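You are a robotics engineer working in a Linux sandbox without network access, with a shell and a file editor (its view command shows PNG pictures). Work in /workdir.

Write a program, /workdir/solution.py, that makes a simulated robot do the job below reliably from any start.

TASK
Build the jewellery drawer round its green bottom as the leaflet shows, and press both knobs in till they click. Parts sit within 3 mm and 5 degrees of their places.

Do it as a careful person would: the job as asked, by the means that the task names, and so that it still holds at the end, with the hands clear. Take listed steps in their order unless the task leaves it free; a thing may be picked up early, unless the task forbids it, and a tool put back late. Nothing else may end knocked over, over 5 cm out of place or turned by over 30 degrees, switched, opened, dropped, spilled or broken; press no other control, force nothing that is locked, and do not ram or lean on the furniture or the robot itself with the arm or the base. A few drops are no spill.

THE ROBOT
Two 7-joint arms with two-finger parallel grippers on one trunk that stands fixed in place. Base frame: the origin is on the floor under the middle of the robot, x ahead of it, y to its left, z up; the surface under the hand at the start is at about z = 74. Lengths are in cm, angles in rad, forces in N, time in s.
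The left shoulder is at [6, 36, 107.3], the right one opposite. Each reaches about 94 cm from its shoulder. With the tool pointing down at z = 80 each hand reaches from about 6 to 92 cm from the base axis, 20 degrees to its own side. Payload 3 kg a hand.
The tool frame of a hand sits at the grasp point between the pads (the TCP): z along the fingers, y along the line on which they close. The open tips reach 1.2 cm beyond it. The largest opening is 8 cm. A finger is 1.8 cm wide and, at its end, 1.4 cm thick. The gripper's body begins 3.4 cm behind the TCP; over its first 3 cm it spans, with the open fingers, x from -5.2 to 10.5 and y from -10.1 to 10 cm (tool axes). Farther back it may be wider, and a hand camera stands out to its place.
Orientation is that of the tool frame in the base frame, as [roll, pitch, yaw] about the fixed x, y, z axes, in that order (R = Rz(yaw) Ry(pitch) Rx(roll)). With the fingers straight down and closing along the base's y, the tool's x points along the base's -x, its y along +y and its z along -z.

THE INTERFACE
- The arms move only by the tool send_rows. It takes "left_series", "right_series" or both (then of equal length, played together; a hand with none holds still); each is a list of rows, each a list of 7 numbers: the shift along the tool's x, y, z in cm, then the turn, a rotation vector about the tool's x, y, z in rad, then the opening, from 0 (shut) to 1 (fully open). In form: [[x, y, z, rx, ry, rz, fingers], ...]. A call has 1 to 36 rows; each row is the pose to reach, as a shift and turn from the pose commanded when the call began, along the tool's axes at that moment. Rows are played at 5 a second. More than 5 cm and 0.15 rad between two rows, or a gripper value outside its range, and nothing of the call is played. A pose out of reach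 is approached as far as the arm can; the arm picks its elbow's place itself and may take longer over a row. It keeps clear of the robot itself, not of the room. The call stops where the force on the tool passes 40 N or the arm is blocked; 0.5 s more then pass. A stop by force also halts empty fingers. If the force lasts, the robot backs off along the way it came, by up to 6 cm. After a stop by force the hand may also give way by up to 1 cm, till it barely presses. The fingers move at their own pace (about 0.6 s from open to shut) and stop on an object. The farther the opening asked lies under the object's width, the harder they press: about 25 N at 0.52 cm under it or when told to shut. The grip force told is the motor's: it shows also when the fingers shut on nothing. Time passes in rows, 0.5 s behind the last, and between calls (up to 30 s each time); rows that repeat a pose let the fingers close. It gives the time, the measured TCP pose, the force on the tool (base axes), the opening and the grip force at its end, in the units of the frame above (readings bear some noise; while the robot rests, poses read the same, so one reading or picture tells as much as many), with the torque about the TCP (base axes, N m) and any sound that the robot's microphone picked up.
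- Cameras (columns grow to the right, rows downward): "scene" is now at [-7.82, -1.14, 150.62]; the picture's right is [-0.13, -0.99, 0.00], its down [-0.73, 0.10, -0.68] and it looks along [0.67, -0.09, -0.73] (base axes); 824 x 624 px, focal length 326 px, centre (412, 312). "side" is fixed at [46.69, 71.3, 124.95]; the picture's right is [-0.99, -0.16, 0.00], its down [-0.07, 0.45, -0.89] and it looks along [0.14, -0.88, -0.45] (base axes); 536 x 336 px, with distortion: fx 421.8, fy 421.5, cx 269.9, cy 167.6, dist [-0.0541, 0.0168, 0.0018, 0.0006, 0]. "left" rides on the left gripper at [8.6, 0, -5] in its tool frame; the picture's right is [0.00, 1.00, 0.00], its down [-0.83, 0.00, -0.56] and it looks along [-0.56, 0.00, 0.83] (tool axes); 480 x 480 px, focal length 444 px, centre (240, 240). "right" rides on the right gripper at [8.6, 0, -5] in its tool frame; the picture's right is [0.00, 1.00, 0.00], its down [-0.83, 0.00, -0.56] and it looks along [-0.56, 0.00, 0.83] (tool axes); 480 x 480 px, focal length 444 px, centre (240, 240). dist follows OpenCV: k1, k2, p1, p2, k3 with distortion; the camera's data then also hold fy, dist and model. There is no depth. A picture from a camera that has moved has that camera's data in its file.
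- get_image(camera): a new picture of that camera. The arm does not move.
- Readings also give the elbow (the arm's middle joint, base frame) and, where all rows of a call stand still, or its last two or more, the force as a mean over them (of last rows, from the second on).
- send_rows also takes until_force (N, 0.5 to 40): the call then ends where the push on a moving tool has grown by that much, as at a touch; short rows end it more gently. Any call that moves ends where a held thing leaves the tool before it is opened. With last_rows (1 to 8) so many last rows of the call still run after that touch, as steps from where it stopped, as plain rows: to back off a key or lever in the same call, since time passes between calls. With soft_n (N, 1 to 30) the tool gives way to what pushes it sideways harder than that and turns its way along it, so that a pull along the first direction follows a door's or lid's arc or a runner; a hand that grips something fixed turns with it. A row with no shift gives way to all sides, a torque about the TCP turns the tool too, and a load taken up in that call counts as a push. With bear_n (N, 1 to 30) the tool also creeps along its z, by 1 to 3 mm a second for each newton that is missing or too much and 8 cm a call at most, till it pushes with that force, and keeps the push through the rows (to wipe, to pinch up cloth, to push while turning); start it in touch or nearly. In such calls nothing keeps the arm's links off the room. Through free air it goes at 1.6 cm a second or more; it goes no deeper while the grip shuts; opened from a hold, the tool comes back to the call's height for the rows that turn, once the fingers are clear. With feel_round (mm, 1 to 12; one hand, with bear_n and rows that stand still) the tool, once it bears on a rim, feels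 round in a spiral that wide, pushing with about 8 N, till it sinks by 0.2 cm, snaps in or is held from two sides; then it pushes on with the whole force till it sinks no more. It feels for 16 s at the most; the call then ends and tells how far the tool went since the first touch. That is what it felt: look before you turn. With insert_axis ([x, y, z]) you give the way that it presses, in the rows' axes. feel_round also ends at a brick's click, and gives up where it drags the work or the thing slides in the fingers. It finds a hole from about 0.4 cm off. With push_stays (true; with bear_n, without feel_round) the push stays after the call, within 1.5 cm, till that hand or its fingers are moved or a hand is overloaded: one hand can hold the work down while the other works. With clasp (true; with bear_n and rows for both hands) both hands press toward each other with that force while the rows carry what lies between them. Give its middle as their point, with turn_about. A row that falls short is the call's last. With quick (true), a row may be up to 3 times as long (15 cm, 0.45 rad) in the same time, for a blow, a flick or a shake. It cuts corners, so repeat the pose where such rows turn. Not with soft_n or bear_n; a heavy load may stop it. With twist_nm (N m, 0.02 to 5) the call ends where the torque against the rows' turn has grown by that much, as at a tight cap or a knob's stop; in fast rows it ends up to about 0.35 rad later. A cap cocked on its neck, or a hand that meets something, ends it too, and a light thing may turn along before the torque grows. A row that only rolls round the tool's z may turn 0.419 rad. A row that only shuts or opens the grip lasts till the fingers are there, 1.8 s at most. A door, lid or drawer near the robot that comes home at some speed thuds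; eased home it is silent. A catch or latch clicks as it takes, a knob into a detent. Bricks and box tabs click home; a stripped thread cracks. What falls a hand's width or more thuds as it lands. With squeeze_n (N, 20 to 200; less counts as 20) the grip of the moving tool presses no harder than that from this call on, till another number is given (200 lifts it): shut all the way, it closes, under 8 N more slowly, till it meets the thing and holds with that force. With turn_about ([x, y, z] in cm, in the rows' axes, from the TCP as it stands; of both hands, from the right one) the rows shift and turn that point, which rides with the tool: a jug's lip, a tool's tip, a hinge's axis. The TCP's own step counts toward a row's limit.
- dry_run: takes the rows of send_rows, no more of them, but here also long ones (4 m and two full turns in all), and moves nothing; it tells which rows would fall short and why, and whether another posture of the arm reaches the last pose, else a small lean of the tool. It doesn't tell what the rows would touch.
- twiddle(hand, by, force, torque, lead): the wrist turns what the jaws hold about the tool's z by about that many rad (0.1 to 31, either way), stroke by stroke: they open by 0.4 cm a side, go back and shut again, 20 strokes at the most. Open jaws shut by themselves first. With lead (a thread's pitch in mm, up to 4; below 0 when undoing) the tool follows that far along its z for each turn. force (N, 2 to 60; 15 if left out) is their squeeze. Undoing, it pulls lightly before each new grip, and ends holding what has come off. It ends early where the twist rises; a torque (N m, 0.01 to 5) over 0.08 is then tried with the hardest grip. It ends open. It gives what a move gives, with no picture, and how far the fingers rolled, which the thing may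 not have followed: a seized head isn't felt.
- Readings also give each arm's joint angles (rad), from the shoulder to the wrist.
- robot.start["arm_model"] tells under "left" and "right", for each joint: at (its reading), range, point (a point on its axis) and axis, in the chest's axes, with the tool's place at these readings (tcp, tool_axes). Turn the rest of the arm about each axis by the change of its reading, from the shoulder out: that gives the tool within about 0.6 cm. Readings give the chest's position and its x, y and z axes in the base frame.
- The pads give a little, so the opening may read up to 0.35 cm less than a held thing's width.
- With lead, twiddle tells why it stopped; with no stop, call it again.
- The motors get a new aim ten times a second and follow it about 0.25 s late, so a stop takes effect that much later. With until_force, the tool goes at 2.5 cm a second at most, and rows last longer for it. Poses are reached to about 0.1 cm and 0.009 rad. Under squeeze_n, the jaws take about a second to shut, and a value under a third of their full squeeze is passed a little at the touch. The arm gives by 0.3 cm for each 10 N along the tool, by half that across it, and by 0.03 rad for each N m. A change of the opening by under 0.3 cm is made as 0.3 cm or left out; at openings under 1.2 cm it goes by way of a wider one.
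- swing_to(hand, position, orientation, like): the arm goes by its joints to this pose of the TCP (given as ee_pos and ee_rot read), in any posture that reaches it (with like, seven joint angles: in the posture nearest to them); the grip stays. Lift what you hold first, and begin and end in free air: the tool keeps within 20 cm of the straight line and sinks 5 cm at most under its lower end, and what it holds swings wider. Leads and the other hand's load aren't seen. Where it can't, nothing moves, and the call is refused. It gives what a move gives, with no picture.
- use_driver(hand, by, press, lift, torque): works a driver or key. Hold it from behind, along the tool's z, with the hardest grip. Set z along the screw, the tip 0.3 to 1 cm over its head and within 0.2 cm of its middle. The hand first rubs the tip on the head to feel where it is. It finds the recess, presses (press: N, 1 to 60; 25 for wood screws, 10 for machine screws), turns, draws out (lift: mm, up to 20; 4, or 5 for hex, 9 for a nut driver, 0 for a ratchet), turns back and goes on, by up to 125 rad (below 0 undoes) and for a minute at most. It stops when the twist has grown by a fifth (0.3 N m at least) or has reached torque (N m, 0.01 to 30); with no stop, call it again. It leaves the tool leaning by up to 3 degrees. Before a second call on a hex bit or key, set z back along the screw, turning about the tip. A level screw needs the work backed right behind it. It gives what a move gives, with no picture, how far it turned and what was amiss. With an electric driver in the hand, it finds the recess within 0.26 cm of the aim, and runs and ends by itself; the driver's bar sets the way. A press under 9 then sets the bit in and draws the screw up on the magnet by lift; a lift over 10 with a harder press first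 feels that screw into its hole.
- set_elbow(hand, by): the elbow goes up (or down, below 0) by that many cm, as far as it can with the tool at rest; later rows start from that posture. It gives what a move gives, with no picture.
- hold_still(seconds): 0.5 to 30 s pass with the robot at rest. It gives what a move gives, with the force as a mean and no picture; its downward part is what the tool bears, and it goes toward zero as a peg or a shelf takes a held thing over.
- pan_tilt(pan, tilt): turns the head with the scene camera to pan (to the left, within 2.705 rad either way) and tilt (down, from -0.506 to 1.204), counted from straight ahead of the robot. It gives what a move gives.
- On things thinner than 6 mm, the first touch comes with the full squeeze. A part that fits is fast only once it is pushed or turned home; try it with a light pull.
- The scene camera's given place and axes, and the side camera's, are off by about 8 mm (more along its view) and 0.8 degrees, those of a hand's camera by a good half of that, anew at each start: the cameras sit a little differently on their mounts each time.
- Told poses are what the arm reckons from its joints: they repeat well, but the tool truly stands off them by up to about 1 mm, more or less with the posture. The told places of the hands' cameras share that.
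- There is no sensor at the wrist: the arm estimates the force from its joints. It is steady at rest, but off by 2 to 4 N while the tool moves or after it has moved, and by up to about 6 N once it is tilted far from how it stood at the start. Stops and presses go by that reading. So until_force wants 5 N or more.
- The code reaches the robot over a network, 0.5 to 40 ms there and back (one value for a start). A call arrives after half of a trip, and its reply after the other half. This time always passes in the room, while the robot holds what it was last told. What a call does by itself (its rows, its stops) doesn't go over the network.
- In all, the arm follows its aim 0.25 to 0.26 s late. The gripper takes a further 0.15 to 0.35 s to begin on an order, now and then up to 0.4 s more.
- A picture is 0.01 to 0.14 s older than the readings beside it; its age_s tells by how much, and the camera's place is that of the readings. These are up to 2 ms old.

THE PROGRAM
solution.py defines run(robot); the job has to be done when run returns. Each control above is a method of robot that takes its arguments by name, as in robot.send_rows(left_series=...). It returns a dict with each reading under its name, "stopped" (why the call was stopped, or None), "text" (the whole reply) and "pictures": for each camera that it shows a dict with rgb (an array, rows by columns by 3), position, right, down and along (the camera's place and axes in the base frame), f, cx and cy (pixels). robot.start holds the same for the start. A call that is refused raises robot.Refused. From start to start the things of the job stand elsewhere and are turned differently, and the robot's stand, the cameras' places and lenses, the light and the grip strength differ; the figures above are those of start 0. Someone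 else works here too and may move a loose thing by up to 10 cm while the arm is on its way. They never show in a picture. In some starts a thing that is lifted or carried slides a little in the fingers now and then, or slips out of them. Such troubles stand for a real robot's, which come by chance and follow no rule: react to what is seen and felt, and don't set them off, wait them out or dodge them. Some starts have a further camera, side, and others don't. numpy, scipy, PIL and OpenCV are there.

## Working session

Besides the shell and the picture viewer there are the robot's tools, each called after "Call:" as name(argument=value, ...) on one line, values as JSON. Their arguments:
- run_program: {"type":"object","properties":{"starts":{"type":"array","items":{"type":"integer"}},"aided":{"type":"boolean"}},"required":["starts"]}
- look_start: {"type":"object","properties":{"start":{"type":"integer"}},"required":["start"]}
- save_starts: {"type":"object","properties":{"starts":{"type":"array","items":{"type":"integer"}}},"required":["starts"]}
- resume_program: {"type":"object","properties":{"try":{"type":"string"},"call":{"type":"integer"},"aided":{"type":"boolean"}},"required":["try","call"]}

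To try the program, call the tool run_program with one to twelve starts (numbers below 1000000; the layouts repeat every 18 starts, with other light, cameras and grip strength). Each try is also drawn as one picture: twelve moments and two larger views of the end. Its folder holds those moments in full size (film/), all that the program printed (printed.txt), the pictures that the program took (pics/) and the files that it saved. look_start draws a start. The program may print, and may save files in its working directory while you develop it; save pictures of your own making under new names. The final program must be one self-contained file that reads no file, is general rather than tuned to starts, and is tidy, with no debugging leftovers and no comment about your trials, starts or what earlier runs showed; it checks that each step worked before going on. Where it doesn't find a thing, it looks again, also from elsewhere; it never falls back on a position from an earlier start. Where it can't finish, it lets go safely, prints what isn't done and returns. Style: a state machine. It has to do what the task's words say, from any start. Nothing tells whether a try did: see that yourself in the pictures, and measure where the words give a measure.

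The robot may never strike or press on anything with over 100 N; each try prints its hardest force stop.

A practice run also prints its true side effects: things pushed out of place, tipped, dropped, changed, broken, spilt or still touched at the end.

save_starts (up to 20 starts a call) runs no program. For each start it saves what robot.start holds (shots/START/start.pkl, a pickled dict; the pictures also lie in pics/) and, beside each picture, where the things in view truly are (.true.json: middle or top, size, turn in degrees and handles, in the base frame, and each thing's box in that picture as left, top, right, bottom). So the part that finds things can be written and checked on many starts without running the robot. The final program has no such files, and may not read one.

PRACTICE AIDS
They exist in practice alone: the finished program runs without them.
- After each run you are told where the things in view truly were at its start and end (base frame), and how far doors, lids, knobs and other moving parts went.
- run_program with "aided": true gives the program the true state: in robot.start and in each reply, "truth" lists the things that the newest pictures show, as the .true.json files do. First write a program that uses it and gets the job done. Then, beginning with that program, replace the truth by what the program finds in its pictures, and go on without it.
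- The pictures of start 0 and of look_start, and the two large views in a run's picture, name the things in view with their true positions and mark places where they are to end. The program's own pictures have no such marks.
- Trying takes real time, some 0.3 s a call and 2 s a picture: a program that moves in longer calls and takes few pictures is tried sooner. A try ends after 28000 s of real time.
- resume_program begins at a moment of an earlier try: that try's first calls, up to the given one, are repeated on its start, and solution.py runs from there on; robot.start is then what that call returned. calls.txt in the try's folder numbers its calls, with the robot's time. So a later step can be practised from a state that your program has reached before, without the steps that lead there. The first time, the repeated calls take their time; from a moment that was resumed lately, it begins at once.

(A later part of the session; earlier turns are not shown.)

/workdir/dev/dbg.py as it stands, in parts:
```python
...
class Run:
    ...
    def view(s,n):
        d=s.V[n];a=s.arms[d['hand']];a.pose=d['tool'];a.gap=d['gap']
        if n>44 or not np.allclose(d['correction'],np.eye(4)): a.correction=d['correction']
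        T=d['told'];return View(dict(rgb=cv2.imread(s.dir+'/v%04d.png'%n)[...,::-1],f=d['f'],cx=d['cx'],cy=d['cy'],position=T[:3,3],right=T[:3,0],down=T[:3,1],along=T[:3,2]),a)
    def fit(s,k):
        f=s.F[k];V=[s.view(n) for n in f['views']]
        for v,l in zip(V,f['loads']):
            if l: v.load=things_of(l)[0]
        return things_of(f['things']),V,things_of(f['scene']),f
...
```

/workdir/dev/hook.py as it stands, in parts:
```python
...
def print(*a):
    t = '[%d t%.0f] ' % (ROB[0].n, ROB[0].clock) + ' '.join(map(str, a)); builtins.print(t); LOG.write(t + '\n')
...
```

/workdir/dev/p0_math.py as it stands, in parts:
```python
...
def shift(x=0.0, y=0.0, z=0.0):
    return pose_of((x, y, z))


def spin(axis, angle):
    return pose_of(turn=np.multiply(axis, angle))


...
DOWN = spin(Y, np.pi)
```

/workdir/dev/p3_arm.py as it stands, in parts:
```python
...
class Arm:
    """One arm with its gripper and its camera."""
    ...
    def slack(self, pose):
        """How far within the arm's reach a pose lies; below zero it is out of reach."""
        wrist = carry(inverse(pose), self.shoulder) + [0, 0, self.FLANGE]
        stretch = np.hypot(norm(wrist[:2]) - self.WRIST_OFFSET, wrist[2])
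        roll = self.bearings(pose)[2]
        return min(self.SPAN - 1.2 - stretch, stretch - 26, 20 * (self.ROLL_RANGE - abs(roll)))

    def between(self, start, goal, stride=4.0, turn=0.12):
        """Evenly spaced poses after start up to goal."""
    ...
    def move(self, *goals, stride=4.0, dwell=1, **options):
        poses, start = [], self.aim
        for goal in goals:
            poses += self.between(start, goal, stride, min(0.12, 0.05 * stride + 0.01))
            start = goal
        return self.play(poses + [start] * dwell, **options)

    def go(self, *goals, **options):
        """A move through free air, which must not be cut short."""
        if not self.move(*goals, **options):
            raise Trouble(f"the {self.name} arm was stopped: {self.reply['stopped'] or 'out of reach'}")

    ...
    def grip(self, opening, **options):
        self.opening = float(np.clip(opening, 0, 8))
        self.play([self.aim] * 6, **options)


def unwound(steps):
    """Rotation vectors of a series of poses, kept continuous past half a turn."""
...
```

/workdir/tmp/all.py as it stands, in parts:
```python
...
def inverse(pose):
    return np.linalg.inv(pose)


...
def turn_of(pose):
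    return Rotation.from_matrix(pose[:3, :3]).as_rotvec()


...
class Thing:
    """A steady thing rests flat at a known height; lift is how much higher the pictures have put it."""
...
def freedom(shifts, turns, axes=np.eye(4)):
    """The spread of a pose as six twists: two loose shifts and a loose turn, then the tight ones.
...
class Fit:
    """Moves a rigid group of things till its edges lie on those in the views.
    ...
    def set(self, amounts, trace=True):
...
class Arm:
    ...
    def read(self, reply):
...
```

```bash
cd /workdir && export OMP_NUM_THREADS=1 OPENBLAS_NUM_THREADS=1; cat > tmp/q.py <<'E'
exec(open('/workdir/dev/dbg.py').read())
def est(v,held,kind,Sc,x,z,turn):
    p=Thing(kind,v.tool@held);F=Fit([p],[v],freedom((x,.015,z),(.002,turn,.002),v.tool),Sc)
    return inverse(v.tool)@p.pose,F
for pre in sys.argv[1:]:
    R=Run(pre)
    for n in sorted(R.V)[:20]: R.view(n).hues
    seen=set();held=None
    for k in range(len(R.F)):
        f=R.F[k]
        if len(f['things'])>1 or abs(f['spread'][3:5]).max()<1e-4 or f['state'] not in('pick','place') or f['views'][0] in seen: continue
        seen.add(f['views'][0]);T,V,Sc,f=R.fit(k);v=V[0];kind=T[0].kind;L=T[0].shape.size.max()
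        if f['state']=='pick':
            T[0].pose=f['start'][0];Fit(T,V,f['spread'],Sc);held=inverse(v.tool)@T[0].pose
            B=held
            for _ in range(2): B,F=est(v,B,kind,Sc,.08,.08,.1/L)
            print();print(pre[9:],kind,v.arm.name[0],f['views'][0],'%.2f'%F.support,end=': ');c=0;continue
        c+=1
        if c>3: continue
        h0,F0=est(v,B,kind,Sc,.02,.02,.003)
        o=[est(v,B,kind,Sc,*p) for p in ((.1,.3,.15/L),(.15,.15,.06),(.4,.4,.05))]
        h,F=max(o,key=lambda r:r[1].support);D=h@inverse(B)
        print('[%2.0f>%2.0f/%2.0f>%2.0f %3.0f %3.0f %4.0f%s]'%(F0.support*100,F.support*100,F0.weakest*100,F.weakest*100,D[0,3]*100,D[2,3]*100,turn_of(D)[1]*1000,' *' if F.support>F0.support+.06 else '  '),end='')
E
python3 tmp/q.py 015_start24 015_start33 015_start19 015_start0| cut -c1-200
```

```text
24 face r 122 0.81: [78>80/56>66  -0  12   19  ][83>84/63>69  -0   3   10  ]
24 left side l 153 0.91: [89>89/65>66  -0   2   -4  ][87>88/57>58  -4   4   -6  ]
24 right side l 182 0.91: [84>85/55>56  -1  -1   -8  ][84>86/47>52  -1  -5   -7  ]
24 end r 217 0.88: [77>80/61>63  11 -12    2  ][82>83/64>65   5  -9    1  ]
24 long divider r 247 0.72: [75>76/51>54   5  -7    5  ][76>77/53>54   5  -2    8  ]
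24 short divider l 280 0.78: [63>61/66>66   1  -6   -3  ][67>66/66>66   1  -4   -3  ]
24 short divider l 312 0.71: [65>68/47>49  -7   1  -12  ][63>69/40>54  -9  -4  -14  ]
24 roll r 341 0.90: [44>82/12>71  -2  32    6 *][43>88/ 9>79   3  34   11 *][46>88/11>78   3  31    9 *]
24 roll r 382 0.88: [86>86/75>75  -2  -1   -1  ][93>94/82>83   6  -7   -5  ]
24 roll r 412 0.92: [84>84/80>75  24  15 -132  ][86>88/82>81  -1  -2   22  ]
24 pillow r 438 0.64: [57>57/49>48   0   0   -0  ][56>56/56>56   3   1   -4  ]
24 cover r 465 0.86: [84>84/80>80   3  -0    1  ][35>86/18>82   3  35   -8 *]
24 cover r 492 0.87: [79>80/74>75   1  -1  -10  ][83>85/76>78   1  -2  -13  ]
24 cover r 514 0.88: [82>82/79>79  -2  -2   -3  ][83>83/78>79  -1  -0   -2  ]
24 knob r 540 0.81: [70>70/44>43  -9   2   33  ][71>73/45>45 -10  -1    9  ]
24 knob r 561 0.81: [54>57/29>33 -16  10    1  ][44>46/18>21 -13   9    6  ]
24 knob r 588 0.75: [77>79/56>58  18  -5   17  ][70>71/38>41  20  -9   15  ]
24 knob r 611 0.79: [74>75/49>49  -7   3   23  ][71>81/46>51  -5  -1   72 *]
24 knob r 635 0.76: [71>81/43>54 -11  11  -27 *][64>70/32>41  -7   4  -24  ]
24 pull l 666 0.60: [72>72/74>74   3   1   -2  ][68>69/73>73   7  -1   -4  ]
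24 pull r 692 0.67: [67>68/76>77  -6   3    3  ][64>65/75>76  -5   2    4  ]
24 pull r 726 0.68: [81>82/73>73   1  -0    6  ][66>67/66>66  -2   1    9  ]
33 knob l 52 0.82: [77>81/42>45  12  -6    4  ][65>65/39>38   7  -2    5  ]
33 face l 82 0.88: [88>90/69>76   2   5   11  ][88>88/71>74   3   3   11  ]
33 left side l 111 0.76: [79>80/55>67  -2  -4   -6  ][74>76/49>60  -2  -4  -10  ]
33 right side r 143 0.89: [87>88/46>45   0  -1   -6  ][89>90/57>58  -0  -1   -7  ]
33 end r 176 0.93: [93>94/48>49   3  -6   -4  ][93>94/48>49   4  -6   -4  ]
33 long divider r 210 0.94: [91>92/26>27   6   2   13  ][92>94/26>27   2  -2   17  ]
33 short divider l 241 0.74: [77>79/66>70   1 -15    2  ][68>67/65>64   1  -8    3  ][51>73/28>69  -1 -22   62 *]
33 short divider l 283 0.83: [56>58/62>64  -3   2   -2  ][66>65/64>64  -1   7   -1  ]
33 roll r 314 0.86: [85>86/69>70  -4   0    7  ][85>87/71>73   6  -4    1  ]
33 roll r 341 0.85: [82>84/67>70   3   3    4  ][86>91/71>76  13  -7   -7  ]
33 roll r 383 0.21: [15>16/ 8> 8  30 -37  -23  ][16>16/11>10  11 -20    0  ]
33 roll r 407 0.94: [87>89/82>84  -4   3   14  ][88>88/82>82  -3   2   13  ]
33 pillow r 433 0.70: [68>68/63>63  -2  -2   -1  ][70>70/65>65   0  -2    4  ]
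33 pillow r 456 0.74: [68>68/60>60   1  -1   -6  ][70>69/67>67   0   1   -4  ]
33 cover r 488 0.91: [85>83/79>78   0  -2   -4  ][89>90/88>88   1   0   -3  ]
33 cover r 516 0.91: [85>85/81>80   3   0   -4  ][87>87/86>86  -1   3   -5  ]
33 knob r 544 0.88: [66>88/35>49  19  -2 -173 *]
19 cover r 72 0.87: [91>91/88>88   1  -2    2  ][89>90/83>87   4  -2    4  ]
19 face r 112 0.80: [85>85/72>71  -1  -1   -1  ][77>77/65>65   0  -1   -0  ]
19 left side l 142 0.87: [87>88/58>57   1  -2   -6  ][85>85/54>54   3  -3   -7  ]
19 right side l 175 0.83: [88>89/63>64  -2  -1   -6  ][86>85/59>56  -2  -1   -5  ]
19 end l 208 0.92: [90>93/49>52  11  -2    2  ][92>94/51>52   8  -3    2  ][93>95/51>52   7  -5    3  ]
0 face r 155 0.85: [78>79/53>65  -0   9   15  ][75>80/56>67  -3  10   13  ]
0 left side l 183 0.91: [84>85/53>56  -2  -2   -5  ][84>85/45>46  -2  -3   -5  ]
0 right side r 219 0.85: [84>84/47>46  -0   2   -2  ][85>85/48>47   2   1   -2  ]
0 end r 248 0.94: [92>91/60>61  -5   2    0  ][93>95/61>62  -5   2    1  ]
0 long divider r 280 0.65: [76>77/49>49  -4   6    8  ][73>72/49>48   0  -1    4  ]
0 short divider l 315 0.57: [70>70/ 2> 1  -4   5   25  ][70>71/ 2> 2  -2   5   21  ][65>69/ 2> 3  -6   4   45  ]
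```

```bash
cd /workdir && cat dev/p0_math.py dev/p1_shapes.py dev/p2_vision.py dev/p3_arm.py > solution.py && cat >> solution.py <<'E'

def run(robot):
    L, R = Arm(robot, "left"), Arm(robot, "right")
    def dry(arm, *goals, stride=25, turn=0.6):
        poses, start = [], arm.aim
        for g in goals: poses += arm.between(start, g, stride, turn); start = g
        steps = [inverse(arm.aim) @ p for p in poses]
        rows = [[*s[:3, 3], *t, 1] for s, t in zip(steps, unwound(steps))]
        out = robot.dry_run(**{arm.name + "_series": np.array(rows).tolist()})
        print(len(rows), 'slack %.1f' % arm.slack(goals[-1]), out["text"][:260])
    L.go(shift(z=6) @ L.aim, L.rest); R.go(R.rest)
    print(L.joints, R.joints, robot.start['left_finger_force'])
    T = np.array([[0.56, 0, 0.829, 61.46], [0, -1, 0, -38.35], [0.829, 0, -0.559, 78], [0, 0, 0, 1]]); T[:3, :3] = Rotation.from_matrix(T[:3, :3]).as_matrix()
    dry(R, T); dry(R, T, stride=4, turn=0.12)
    dry(R, shift(65, 0, 80) @ DOWN)
    L.go(shift(65, 0, 95) @ DOWN)
    dry(R, shift(65, 0, 80) @ DOWN); dry(R, shift(65, -8, 90) @ DOWN, shift(65, 0, 80) @ DOWN, shift(55, -40, 80) @ DOWN)
    dry(R, shift(85, 20, 80) @ DOWN); dry(R, shift(60, 25, 80) @ DOWN)
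    L.go(L.rest)
    for yaw in (-0.6, 0, 0.6):
        for flip in (0, np.pi):
            for x, y in ((52, 0), (62, 0)):
                P = shift(x, y, 92) @ spin(Z, yaw) @ spin(X, np.pi / 2) @ spin(Z, np.pi * 0 + flip)
                print(yaw, flip, x, P[:3, 2].round(1), end=' '); dry(L, P)
    P = shift(58, 0, 92) @ spin(X, np.pi / 2) @ spin(Z, np.pi)
    print(L.move(P), L.reply['text'][:900])
    L.grip(0, squeeze_n=60); print(L.reply['left_finger_force'])
    for dx in (-7, 7):
        for t in (0, np.pi):
            print(dx, t, end=' '); dry(R, shift(58 + dx, -0.7, 104) @ spin(Z, t) @ DOWN, shift(58 + dx, -0.7, 94) @ spin(Z, t) @ DOWN)
    Q = shift(65, -0.7, 94) @ spin(Z, np.pi) @ DOWN
    print(R.move(shift(z=10) @ Q, Q), R.reply['text'][:700])
    robot.get_image(camera='scene'); robot.get_image(camera='right')
E
python3 -c "compile(open('solution.py').read(),'s','exec')"
```

```text
(no output)
```

Call:
run_program(starts=[3])

```text
start 3: the program ran to its end; ended at 25 s after 32 calls; force stops 0; side effects: none; picture: runs/016_start3/film.png
truly, at the start (base frame, cm): lined drawer bottom middle [68.6, -4.4, 74.2], turned -86.0 degrees; drawer face middle [52.5, -5.4, 76.5], turned -88.0 degrees; drawer end middle [46.2, -7.0, 76.8], turned -90.0 degrees; drawer side middle [68.3, 14.5, 76.8], turned -90.0 degrees; short divider middle [68.3, 23.0, 75.6], turned -90.0 degrees; drawer side middle [68.3, 10.0, 76.8], turned -90.0 degrees; short divider middle [68.3, 18.8, 75.6], turned -90.0 degrees; long divider middle [55.8, 17.5, 75.6], turned -90.0 degrees; ring roll middle [69.8, -24.5, 75.4], turned 39.0 degrees; ring roll middle [71.9, -37.9, 75.4], turned -56.0 degrees; ring roll middle [68.5, -31.2, 75.4],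 turned -21.0 degrees; watch pillow middle [54.7, -39.1, 75.8], turned 51.0 degrees; small cover middle [51.9, -25.2, 74.5], turned -18.0 degrees; drawer pull middle [51.2, 16.1, 76.1], turned 120.0 degrees; small cover middle [45.5, -37.1, 74.5], turned -100.0 degrees; drawer pull middle [50.0, 11.2, 76.1], turned -20.0 degrees
truly, at the end (base frame, cm): lined drawer bottom middle [68.6, -4.4, 74.2], turned -86.0 degrees; drawer face middle [52.5, -5.4, 76.5], turned -88.0 degrees; drawer end middle [46.2, -7.0, 76.8], turned -90.0 degrees; drawer side middle [68.3, 14.5, 76.8], turned -90.0 degrees; short divider middle [68.3, 23.0, 75.6], turned -90.0 degrees; drawer side middle [68.3, 10.0, 76.8], turned -90.0 degrees; short divider middle [68.3, 18.8, 75.6], turned -90.0 degrees; long divider middle [55.8, 17.5, 75.6], turned -90.0 degrees; ring roll middle [69.8, -24.5, 75.4], turned 39.0 degrees; ring roll middle [71.9, -37.9, 75.4], turned -56.0 degrees; ring roll middle [68.5, -31.2, 75.4], turned -21.0 degrees; watch pillow middle [54.7, -39.1, 75.8], turned 51.0 degrees; small cover middle [51.9, -25.2, 74.5], turned -18.0 degrees; drawer pull middle [51.2, 16.1, 76.1], turned 120.0 degrees; small cover middle [45.5, -37.1, 74.5], turned -100.0 degrees; drawer pull middle [50.0, 11.2, 76.1], turned -20.0 degrees
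is in reach
0 0 62 [ 0. -1.  0.] 6 slack 11.2 every row is in reach
0 3.141592653589793 52 [ 0. -1.  0.] 3 slack 16.5 every row is in reach
0 3.141592653589793 62 [ 0. -1.  0.] 3 slack 19.1 every row is in reach
0.6 0 52 [ 0.6 -0.8  0. ] 5 slack 11.9 left hand would fall short: row 4, 5 (row 4: joint 5 at its end (1 is at the shoulder); short by 1.0 cm and 0.087 rad; another posture of the arm reaches the last pose)
0.6 0 62 [ 0.6 -0.8  0. ] 5 slack 19.9 left hand would fall short: row 4, 5 (row 4: joint 5 at its end (1 is at the shoulder); short by 1.8 cm and 0.105 rad; another posture of the arm reaches the last pose)
0.6 3.141592653589793 52 [ 0.6 -0.8  0. ] 3 slack 11.9 every row is in reach
0.6 3.141592653589793 62 [ 0.6 -0.8  0. ] 3 slack 17.2 every row is in reach
True clock: 15.4
left_ee_pos: [58.0, 0.02, 91.92]
left_ee_rot: [-1.569, 0.0, 3.14]
left_ft_force: [-1.2, -1.2, -1.4]
left_wrist_torque: [-0.02, 0.31, -0.05]
left_finger_gap: 7.99
left_finger_force: 0.1
left_joint angles: [0.15, 0.593, 0.173, 2.042, 1.784, 1.351, -1.096]
left_elbow: [29.9, 31.0, 129.0]
right_ee_pos: [52.0, -50.03, 106.01]
right_ee_rot: [3.141, -0.002, -3.14]
right_ft_force: [1.6, -0.8, 0.5]
right_wrist_torque: [0.08, 0.33, -0.03]
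right_finger_gap: 7.99
right_finger_force: 0.0
right_joint angles: [-0.098, -0.188, -0.19, 2.309, -0.042, 1.019, -0.265]
right_elbow: [7.91, -37.8, 139.9]
left joints allow a turn about the tool's z of: [2.443, -3.142]
chest position: [-0.01, 0.01, 107.31]
chest axes: [[1.0, -0.0001, -0.0002], [0.0001, 1.0, 0.0], [0.0002, 0.0, 1.0]]
head pan, tilt: [-0.089, 0.831]
30.1
-7 0 3 slack 21.7 every row is in reach
-7 3.141592653589793 7 slack 19.2 every row is in reach
7 0 4 slack 10.3 every row is in reach
7 3.141592653589793 7 slack 10.3 every row is in reach
True clock: 24.7
left_ee_pos: [58.0, 0.02, 91.97]
left_ee_rot: [-1.567, 0.0, 3.14]
left_ft_force: [0.9, -1.3, -2.7]
left_wrist_torque: [-0.5, 0.3, -0.3]
left_finger_gap: 0.0
left_finger_force: 30.6
left_joint angles: [0.148, 0.592, 0.173, 2.044, 1.784, 1.349, -1.096]
left_elbow: [29.9, 31.0, 129.0]
right_ee_pos: [64.97, -0.75, 93.88]
right_ee_rot: [3.14, 0.0, -0.001]
right_ft_force: [-0.1, 0.0, 0.9]
right_wrist_torque: [0.05, 0.17, 0.24]
right_finger_gap: 7.99
right_finger_force: 0.0
right_joint angles: [0.337, 0.571, 0.241, 1.621, -0.159, 0.97, -2.508]
right_elbow: [27.82, -26.29, 129.6]
right joints allow a turn about the tool's z of: [5.061, -1.222]
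chest position: [-0.03, 0.01, 107.31]
chest
```

```bash
cd /workdir; cat runs/016_start3/printed.txt | cut -c1-700; ls dev tmp; wc -l dev/*.py
```

```text
[-0.122 -0.187 -0.168  2.309 -0.037  1.018 -0.267] [-0.098 -0.187 -0.19   2.307 -0.042  1.021 -0.265] 0.0
6 slack 4.7 right hand would fall short: row 6 (row 6: joint 5 at its end (1 is at the shoulder); short by 1.4 cm and 0.157 rad; no clear posture reaches the last pose from here; it does with the tool turned by [0.14, 0.0, 0.209] rad about the base axes)
28 slack 4.7 right hand would fall short: row 28 (row 28: joint 5 at its end (1 is at the shoulder); short by 1.2 cm and 0.122 rad; no clear posture reaches the last pose from here; it does with the tool turned by [0.14, 0.0, 0.209] rad about the base axes)
3 slack 10.0 every row is in reach
3 slack 10.0 right hand would fall short: row 3 (row 3: the arm would meet the other arm; short by 16.3 cm and 0.0 rad; no clear posture reaches the last pose from here; it does with the tool turned by [0.367, -0.367, 0.0] rad about the base axes)
5 slack 14.9 right hand would fall short: row 2, 3, 4 (row 2: the arm would meet the other arm; short by 7.0 cm and 0.0 rad; another posture of the arm reaches the last pose)
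4 slack -17.6 right hand would fall short: row 3, 4 (row 3: the arm would meet the other arm; short by 12.3 cm and 0.0 rad; no clear posture reaches the last pose from here)
4 slack -2.3 right hand would fall short: row 3, 4 (row 3: the arm would meet the other arm; short by 18.1 cm and 0.0 rad; no clear posture reaches the last pose from here; it does with the tool turned by [0.367, -0.367, 0.0] rad about the base axes)
-0.6 0 52 [-0.6 -0.8  0. ] 7 slack 0.2 every row is in reach
-0.6 0 62 [-0.6 -0.8  0. ] 7 slack -0.7 every row is in reach
-0.6 3.141592653589793 52 [-0.6 -0.8  0. ] 3 slack 16.5 every row is in reach
-0.6 3.141592653589793 62 [-0.6 -0.8  0. ] 3 slack 7.1 every row is in reach
0 0 52 [ 0. -1.  0.] 6 slack 12.3 every row is in reach
0 0 62 [ 0. -1.  0.] 6 slack 11.2 every row is in reach
0 3.141592653589793 52 [ 0. -1.  0.] 3 slack 16.5 every row is in reach
0 3.141592653589793 62 [ 0. -1.  0.] 3 slack 19.1 every row is in reach
0.6 0 52 [ 0.6 -0.8  0. ] 5 slack 11.9 left hand would fall short: row 4, 5 (row 4: joint 5 at its end (1 is at the shoulder); short by 1.0 cm and 0.087 rad; another posture of the arm reaches the last pose)
0.6 0 62 [ 0.6 -0.8  0. ] 5 slack 19.9 left hand would fall short: row 4, 5 (row 4: joint 5 at its end (1 is at the shoulder); short by 1.8 cm and 0.105 rad; another posture of the arm reaches the last pose)
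0.6 3.141592653589793 52 [ 0.6 -0.8  0. ] 3 slack 11.9 every row is in reach
0.6 3.141592653589793 62 [ 0.6 -0.8  0. ] 3 slack 17.2 every row is in reach
True clock: 15.4
left_ee_pos: [58.0, 0.02, 91.92]
left_ee_rot: [-1.569, 0.0, 3.14]
left_ft_force: [-1.2, -1.2, -1.4]
left_wrist_torque: [-0.02, 0.31, -0.05]
left_finger_gap: 7.99
left_finger_force: 0.1
left_joint angles: [0.15, 0.593, 0.173, 2.042, 1.784, 1.351, -1.096]
left_elbow: [29.9, 31.0, 129.0]
right_ee_pos: [52.0, -50.03, 106.01]
right_ee_rot: [3.141, -0.002, -3.14]
right_ft_force: [1.6, -0.8, 0.5]
right_wrist_torque: [0.08, 0.33, -0.03]
right_finger_gap: 7.99
right_finger_force: 0.0
right_joint angles: [-0.098, -0.188, -0.19, 2.309, -0.042, 1.019, -0.265]
right_elbow: [7.91, -37.8, 139.9]
left joints allow a turn about the tool's z of: [2.443, -3.142]
chest position: [-0.01, 0.01, 107.31]
chest axes: [[1.0, -0.0001, -0.0002], [0.0001, 1.0, 0.0], [0.0002, 0.0, 1.0]]
head pan, tilt: [-0.089, 0.831]
30.1
-7 0 3 slack 21.7 every row is in reach
-7 3.141592653589793 7 slack 19.2 every row is in reach
7 0 4 slack 10.3 every row is in reach
7 3.141592653589793 7 slack 10.3 every row is in reach
True clock: 24.7
left_ee_pos: [58.0, 0.02, 91.97]
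left_ee_rot: [-1.567, 0.0, 3.14]
left_ft_force: [0.9, -1.3, -2.7]
left_wrist_torque: [-0.5, 0.3, -0.3]
left_finger_gap: 0.0
left_finger_force: 30.6
left_joint angles: [0.148, 0.592, 0.173, 2.044, 1.784, 1.349, -1.096]
left_elbow: [29.9, 31.0, 129.0]
right_ee_pos: [64.97, -0.75, 93.88]
right_ee_rot: [3.14, 0.0, -0.001]
right_ft_force: [-0.1, 0.0, 0.9]
right_wrist_torque: [0.05, 0.17, 0.24]
right_finger_gap: 7.99
right_finger_force: 0.0
right_joint angles: [0.337, 0.571, 0.241, 1.621, -0.159, 0.97, -2.508]
right_elbow: [27.82, -26.29, 129.6]
right joints allow a turn about the tool's z of: [5.061, -1.222]
chest position: [-0.03, 0.01, 107.31]
chest 
dev:
ba.py
base0.py
build.py
cal3.pkl
dbg.py
ex1.py
ex2.py
ex3.py
ex4.py
ex5.py
ex6.py
hook.py
layouts.py
meas.py
mont.py
off.py
p0_math.py
p1_shapes.py
p2_vision.py
p3_arm.py
p4_plan.py
p5_job.py
score.py

tmp:
a.png
a.txt
all.py
b.png
b.txt
cal0.pkl
cal19.pkl
cal20.pkl
cal22.pkl
cal24.pkl
cal25.pkl
cal28.pkl
cal29.pkl
cal31.pkl
cal33.pkl
fixsnap.py
lay0.png
lay1.png
lay2.png
m.png
o1
o2
old015
q.py
scene0.pkl
scene19.pkl
scene20.pkl
scene22.pkl
scene24.pkl
scene25.pkl
scene28.pkl
scene29.pkl
scene31.pkl
scene33.pkl
stock0.pkl
stock19.pkl
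stock20.pkl
stock22.pkl
stock24.pkl
stock25.pkl
stock28.pkl
stock29.pkl
stock31.pkl
stock33.pkl
t1.py
t2.py
t3.py
t4.py
t5.py
t6.py
t7.py
v.py
    45 dev/ba.py
    50 dev/base0.py
    13 dev/build.py
    20 dev/dbg.py
    12 dev/ex1.py
    32 dev/ex2.py
    32 dev/ex3.py
    25 dev/ex4.py
    40 dev/ex5.py
    39 dev/ex6.py
    69 dev/hook.py
    15 dev/layouts.py
    27 dev/meas.py
    16 dev/mont.py
    61 dev/off.py
    88 dev/p0_math.py
   319 dev/p1_shapes.py
   357 dev/p2_vision.py
   132 dev/p3_arm.py
   312 dev/p4_plan.py
   489 dev/p5_job.py
    27 dev/score.py
  2220 total
```

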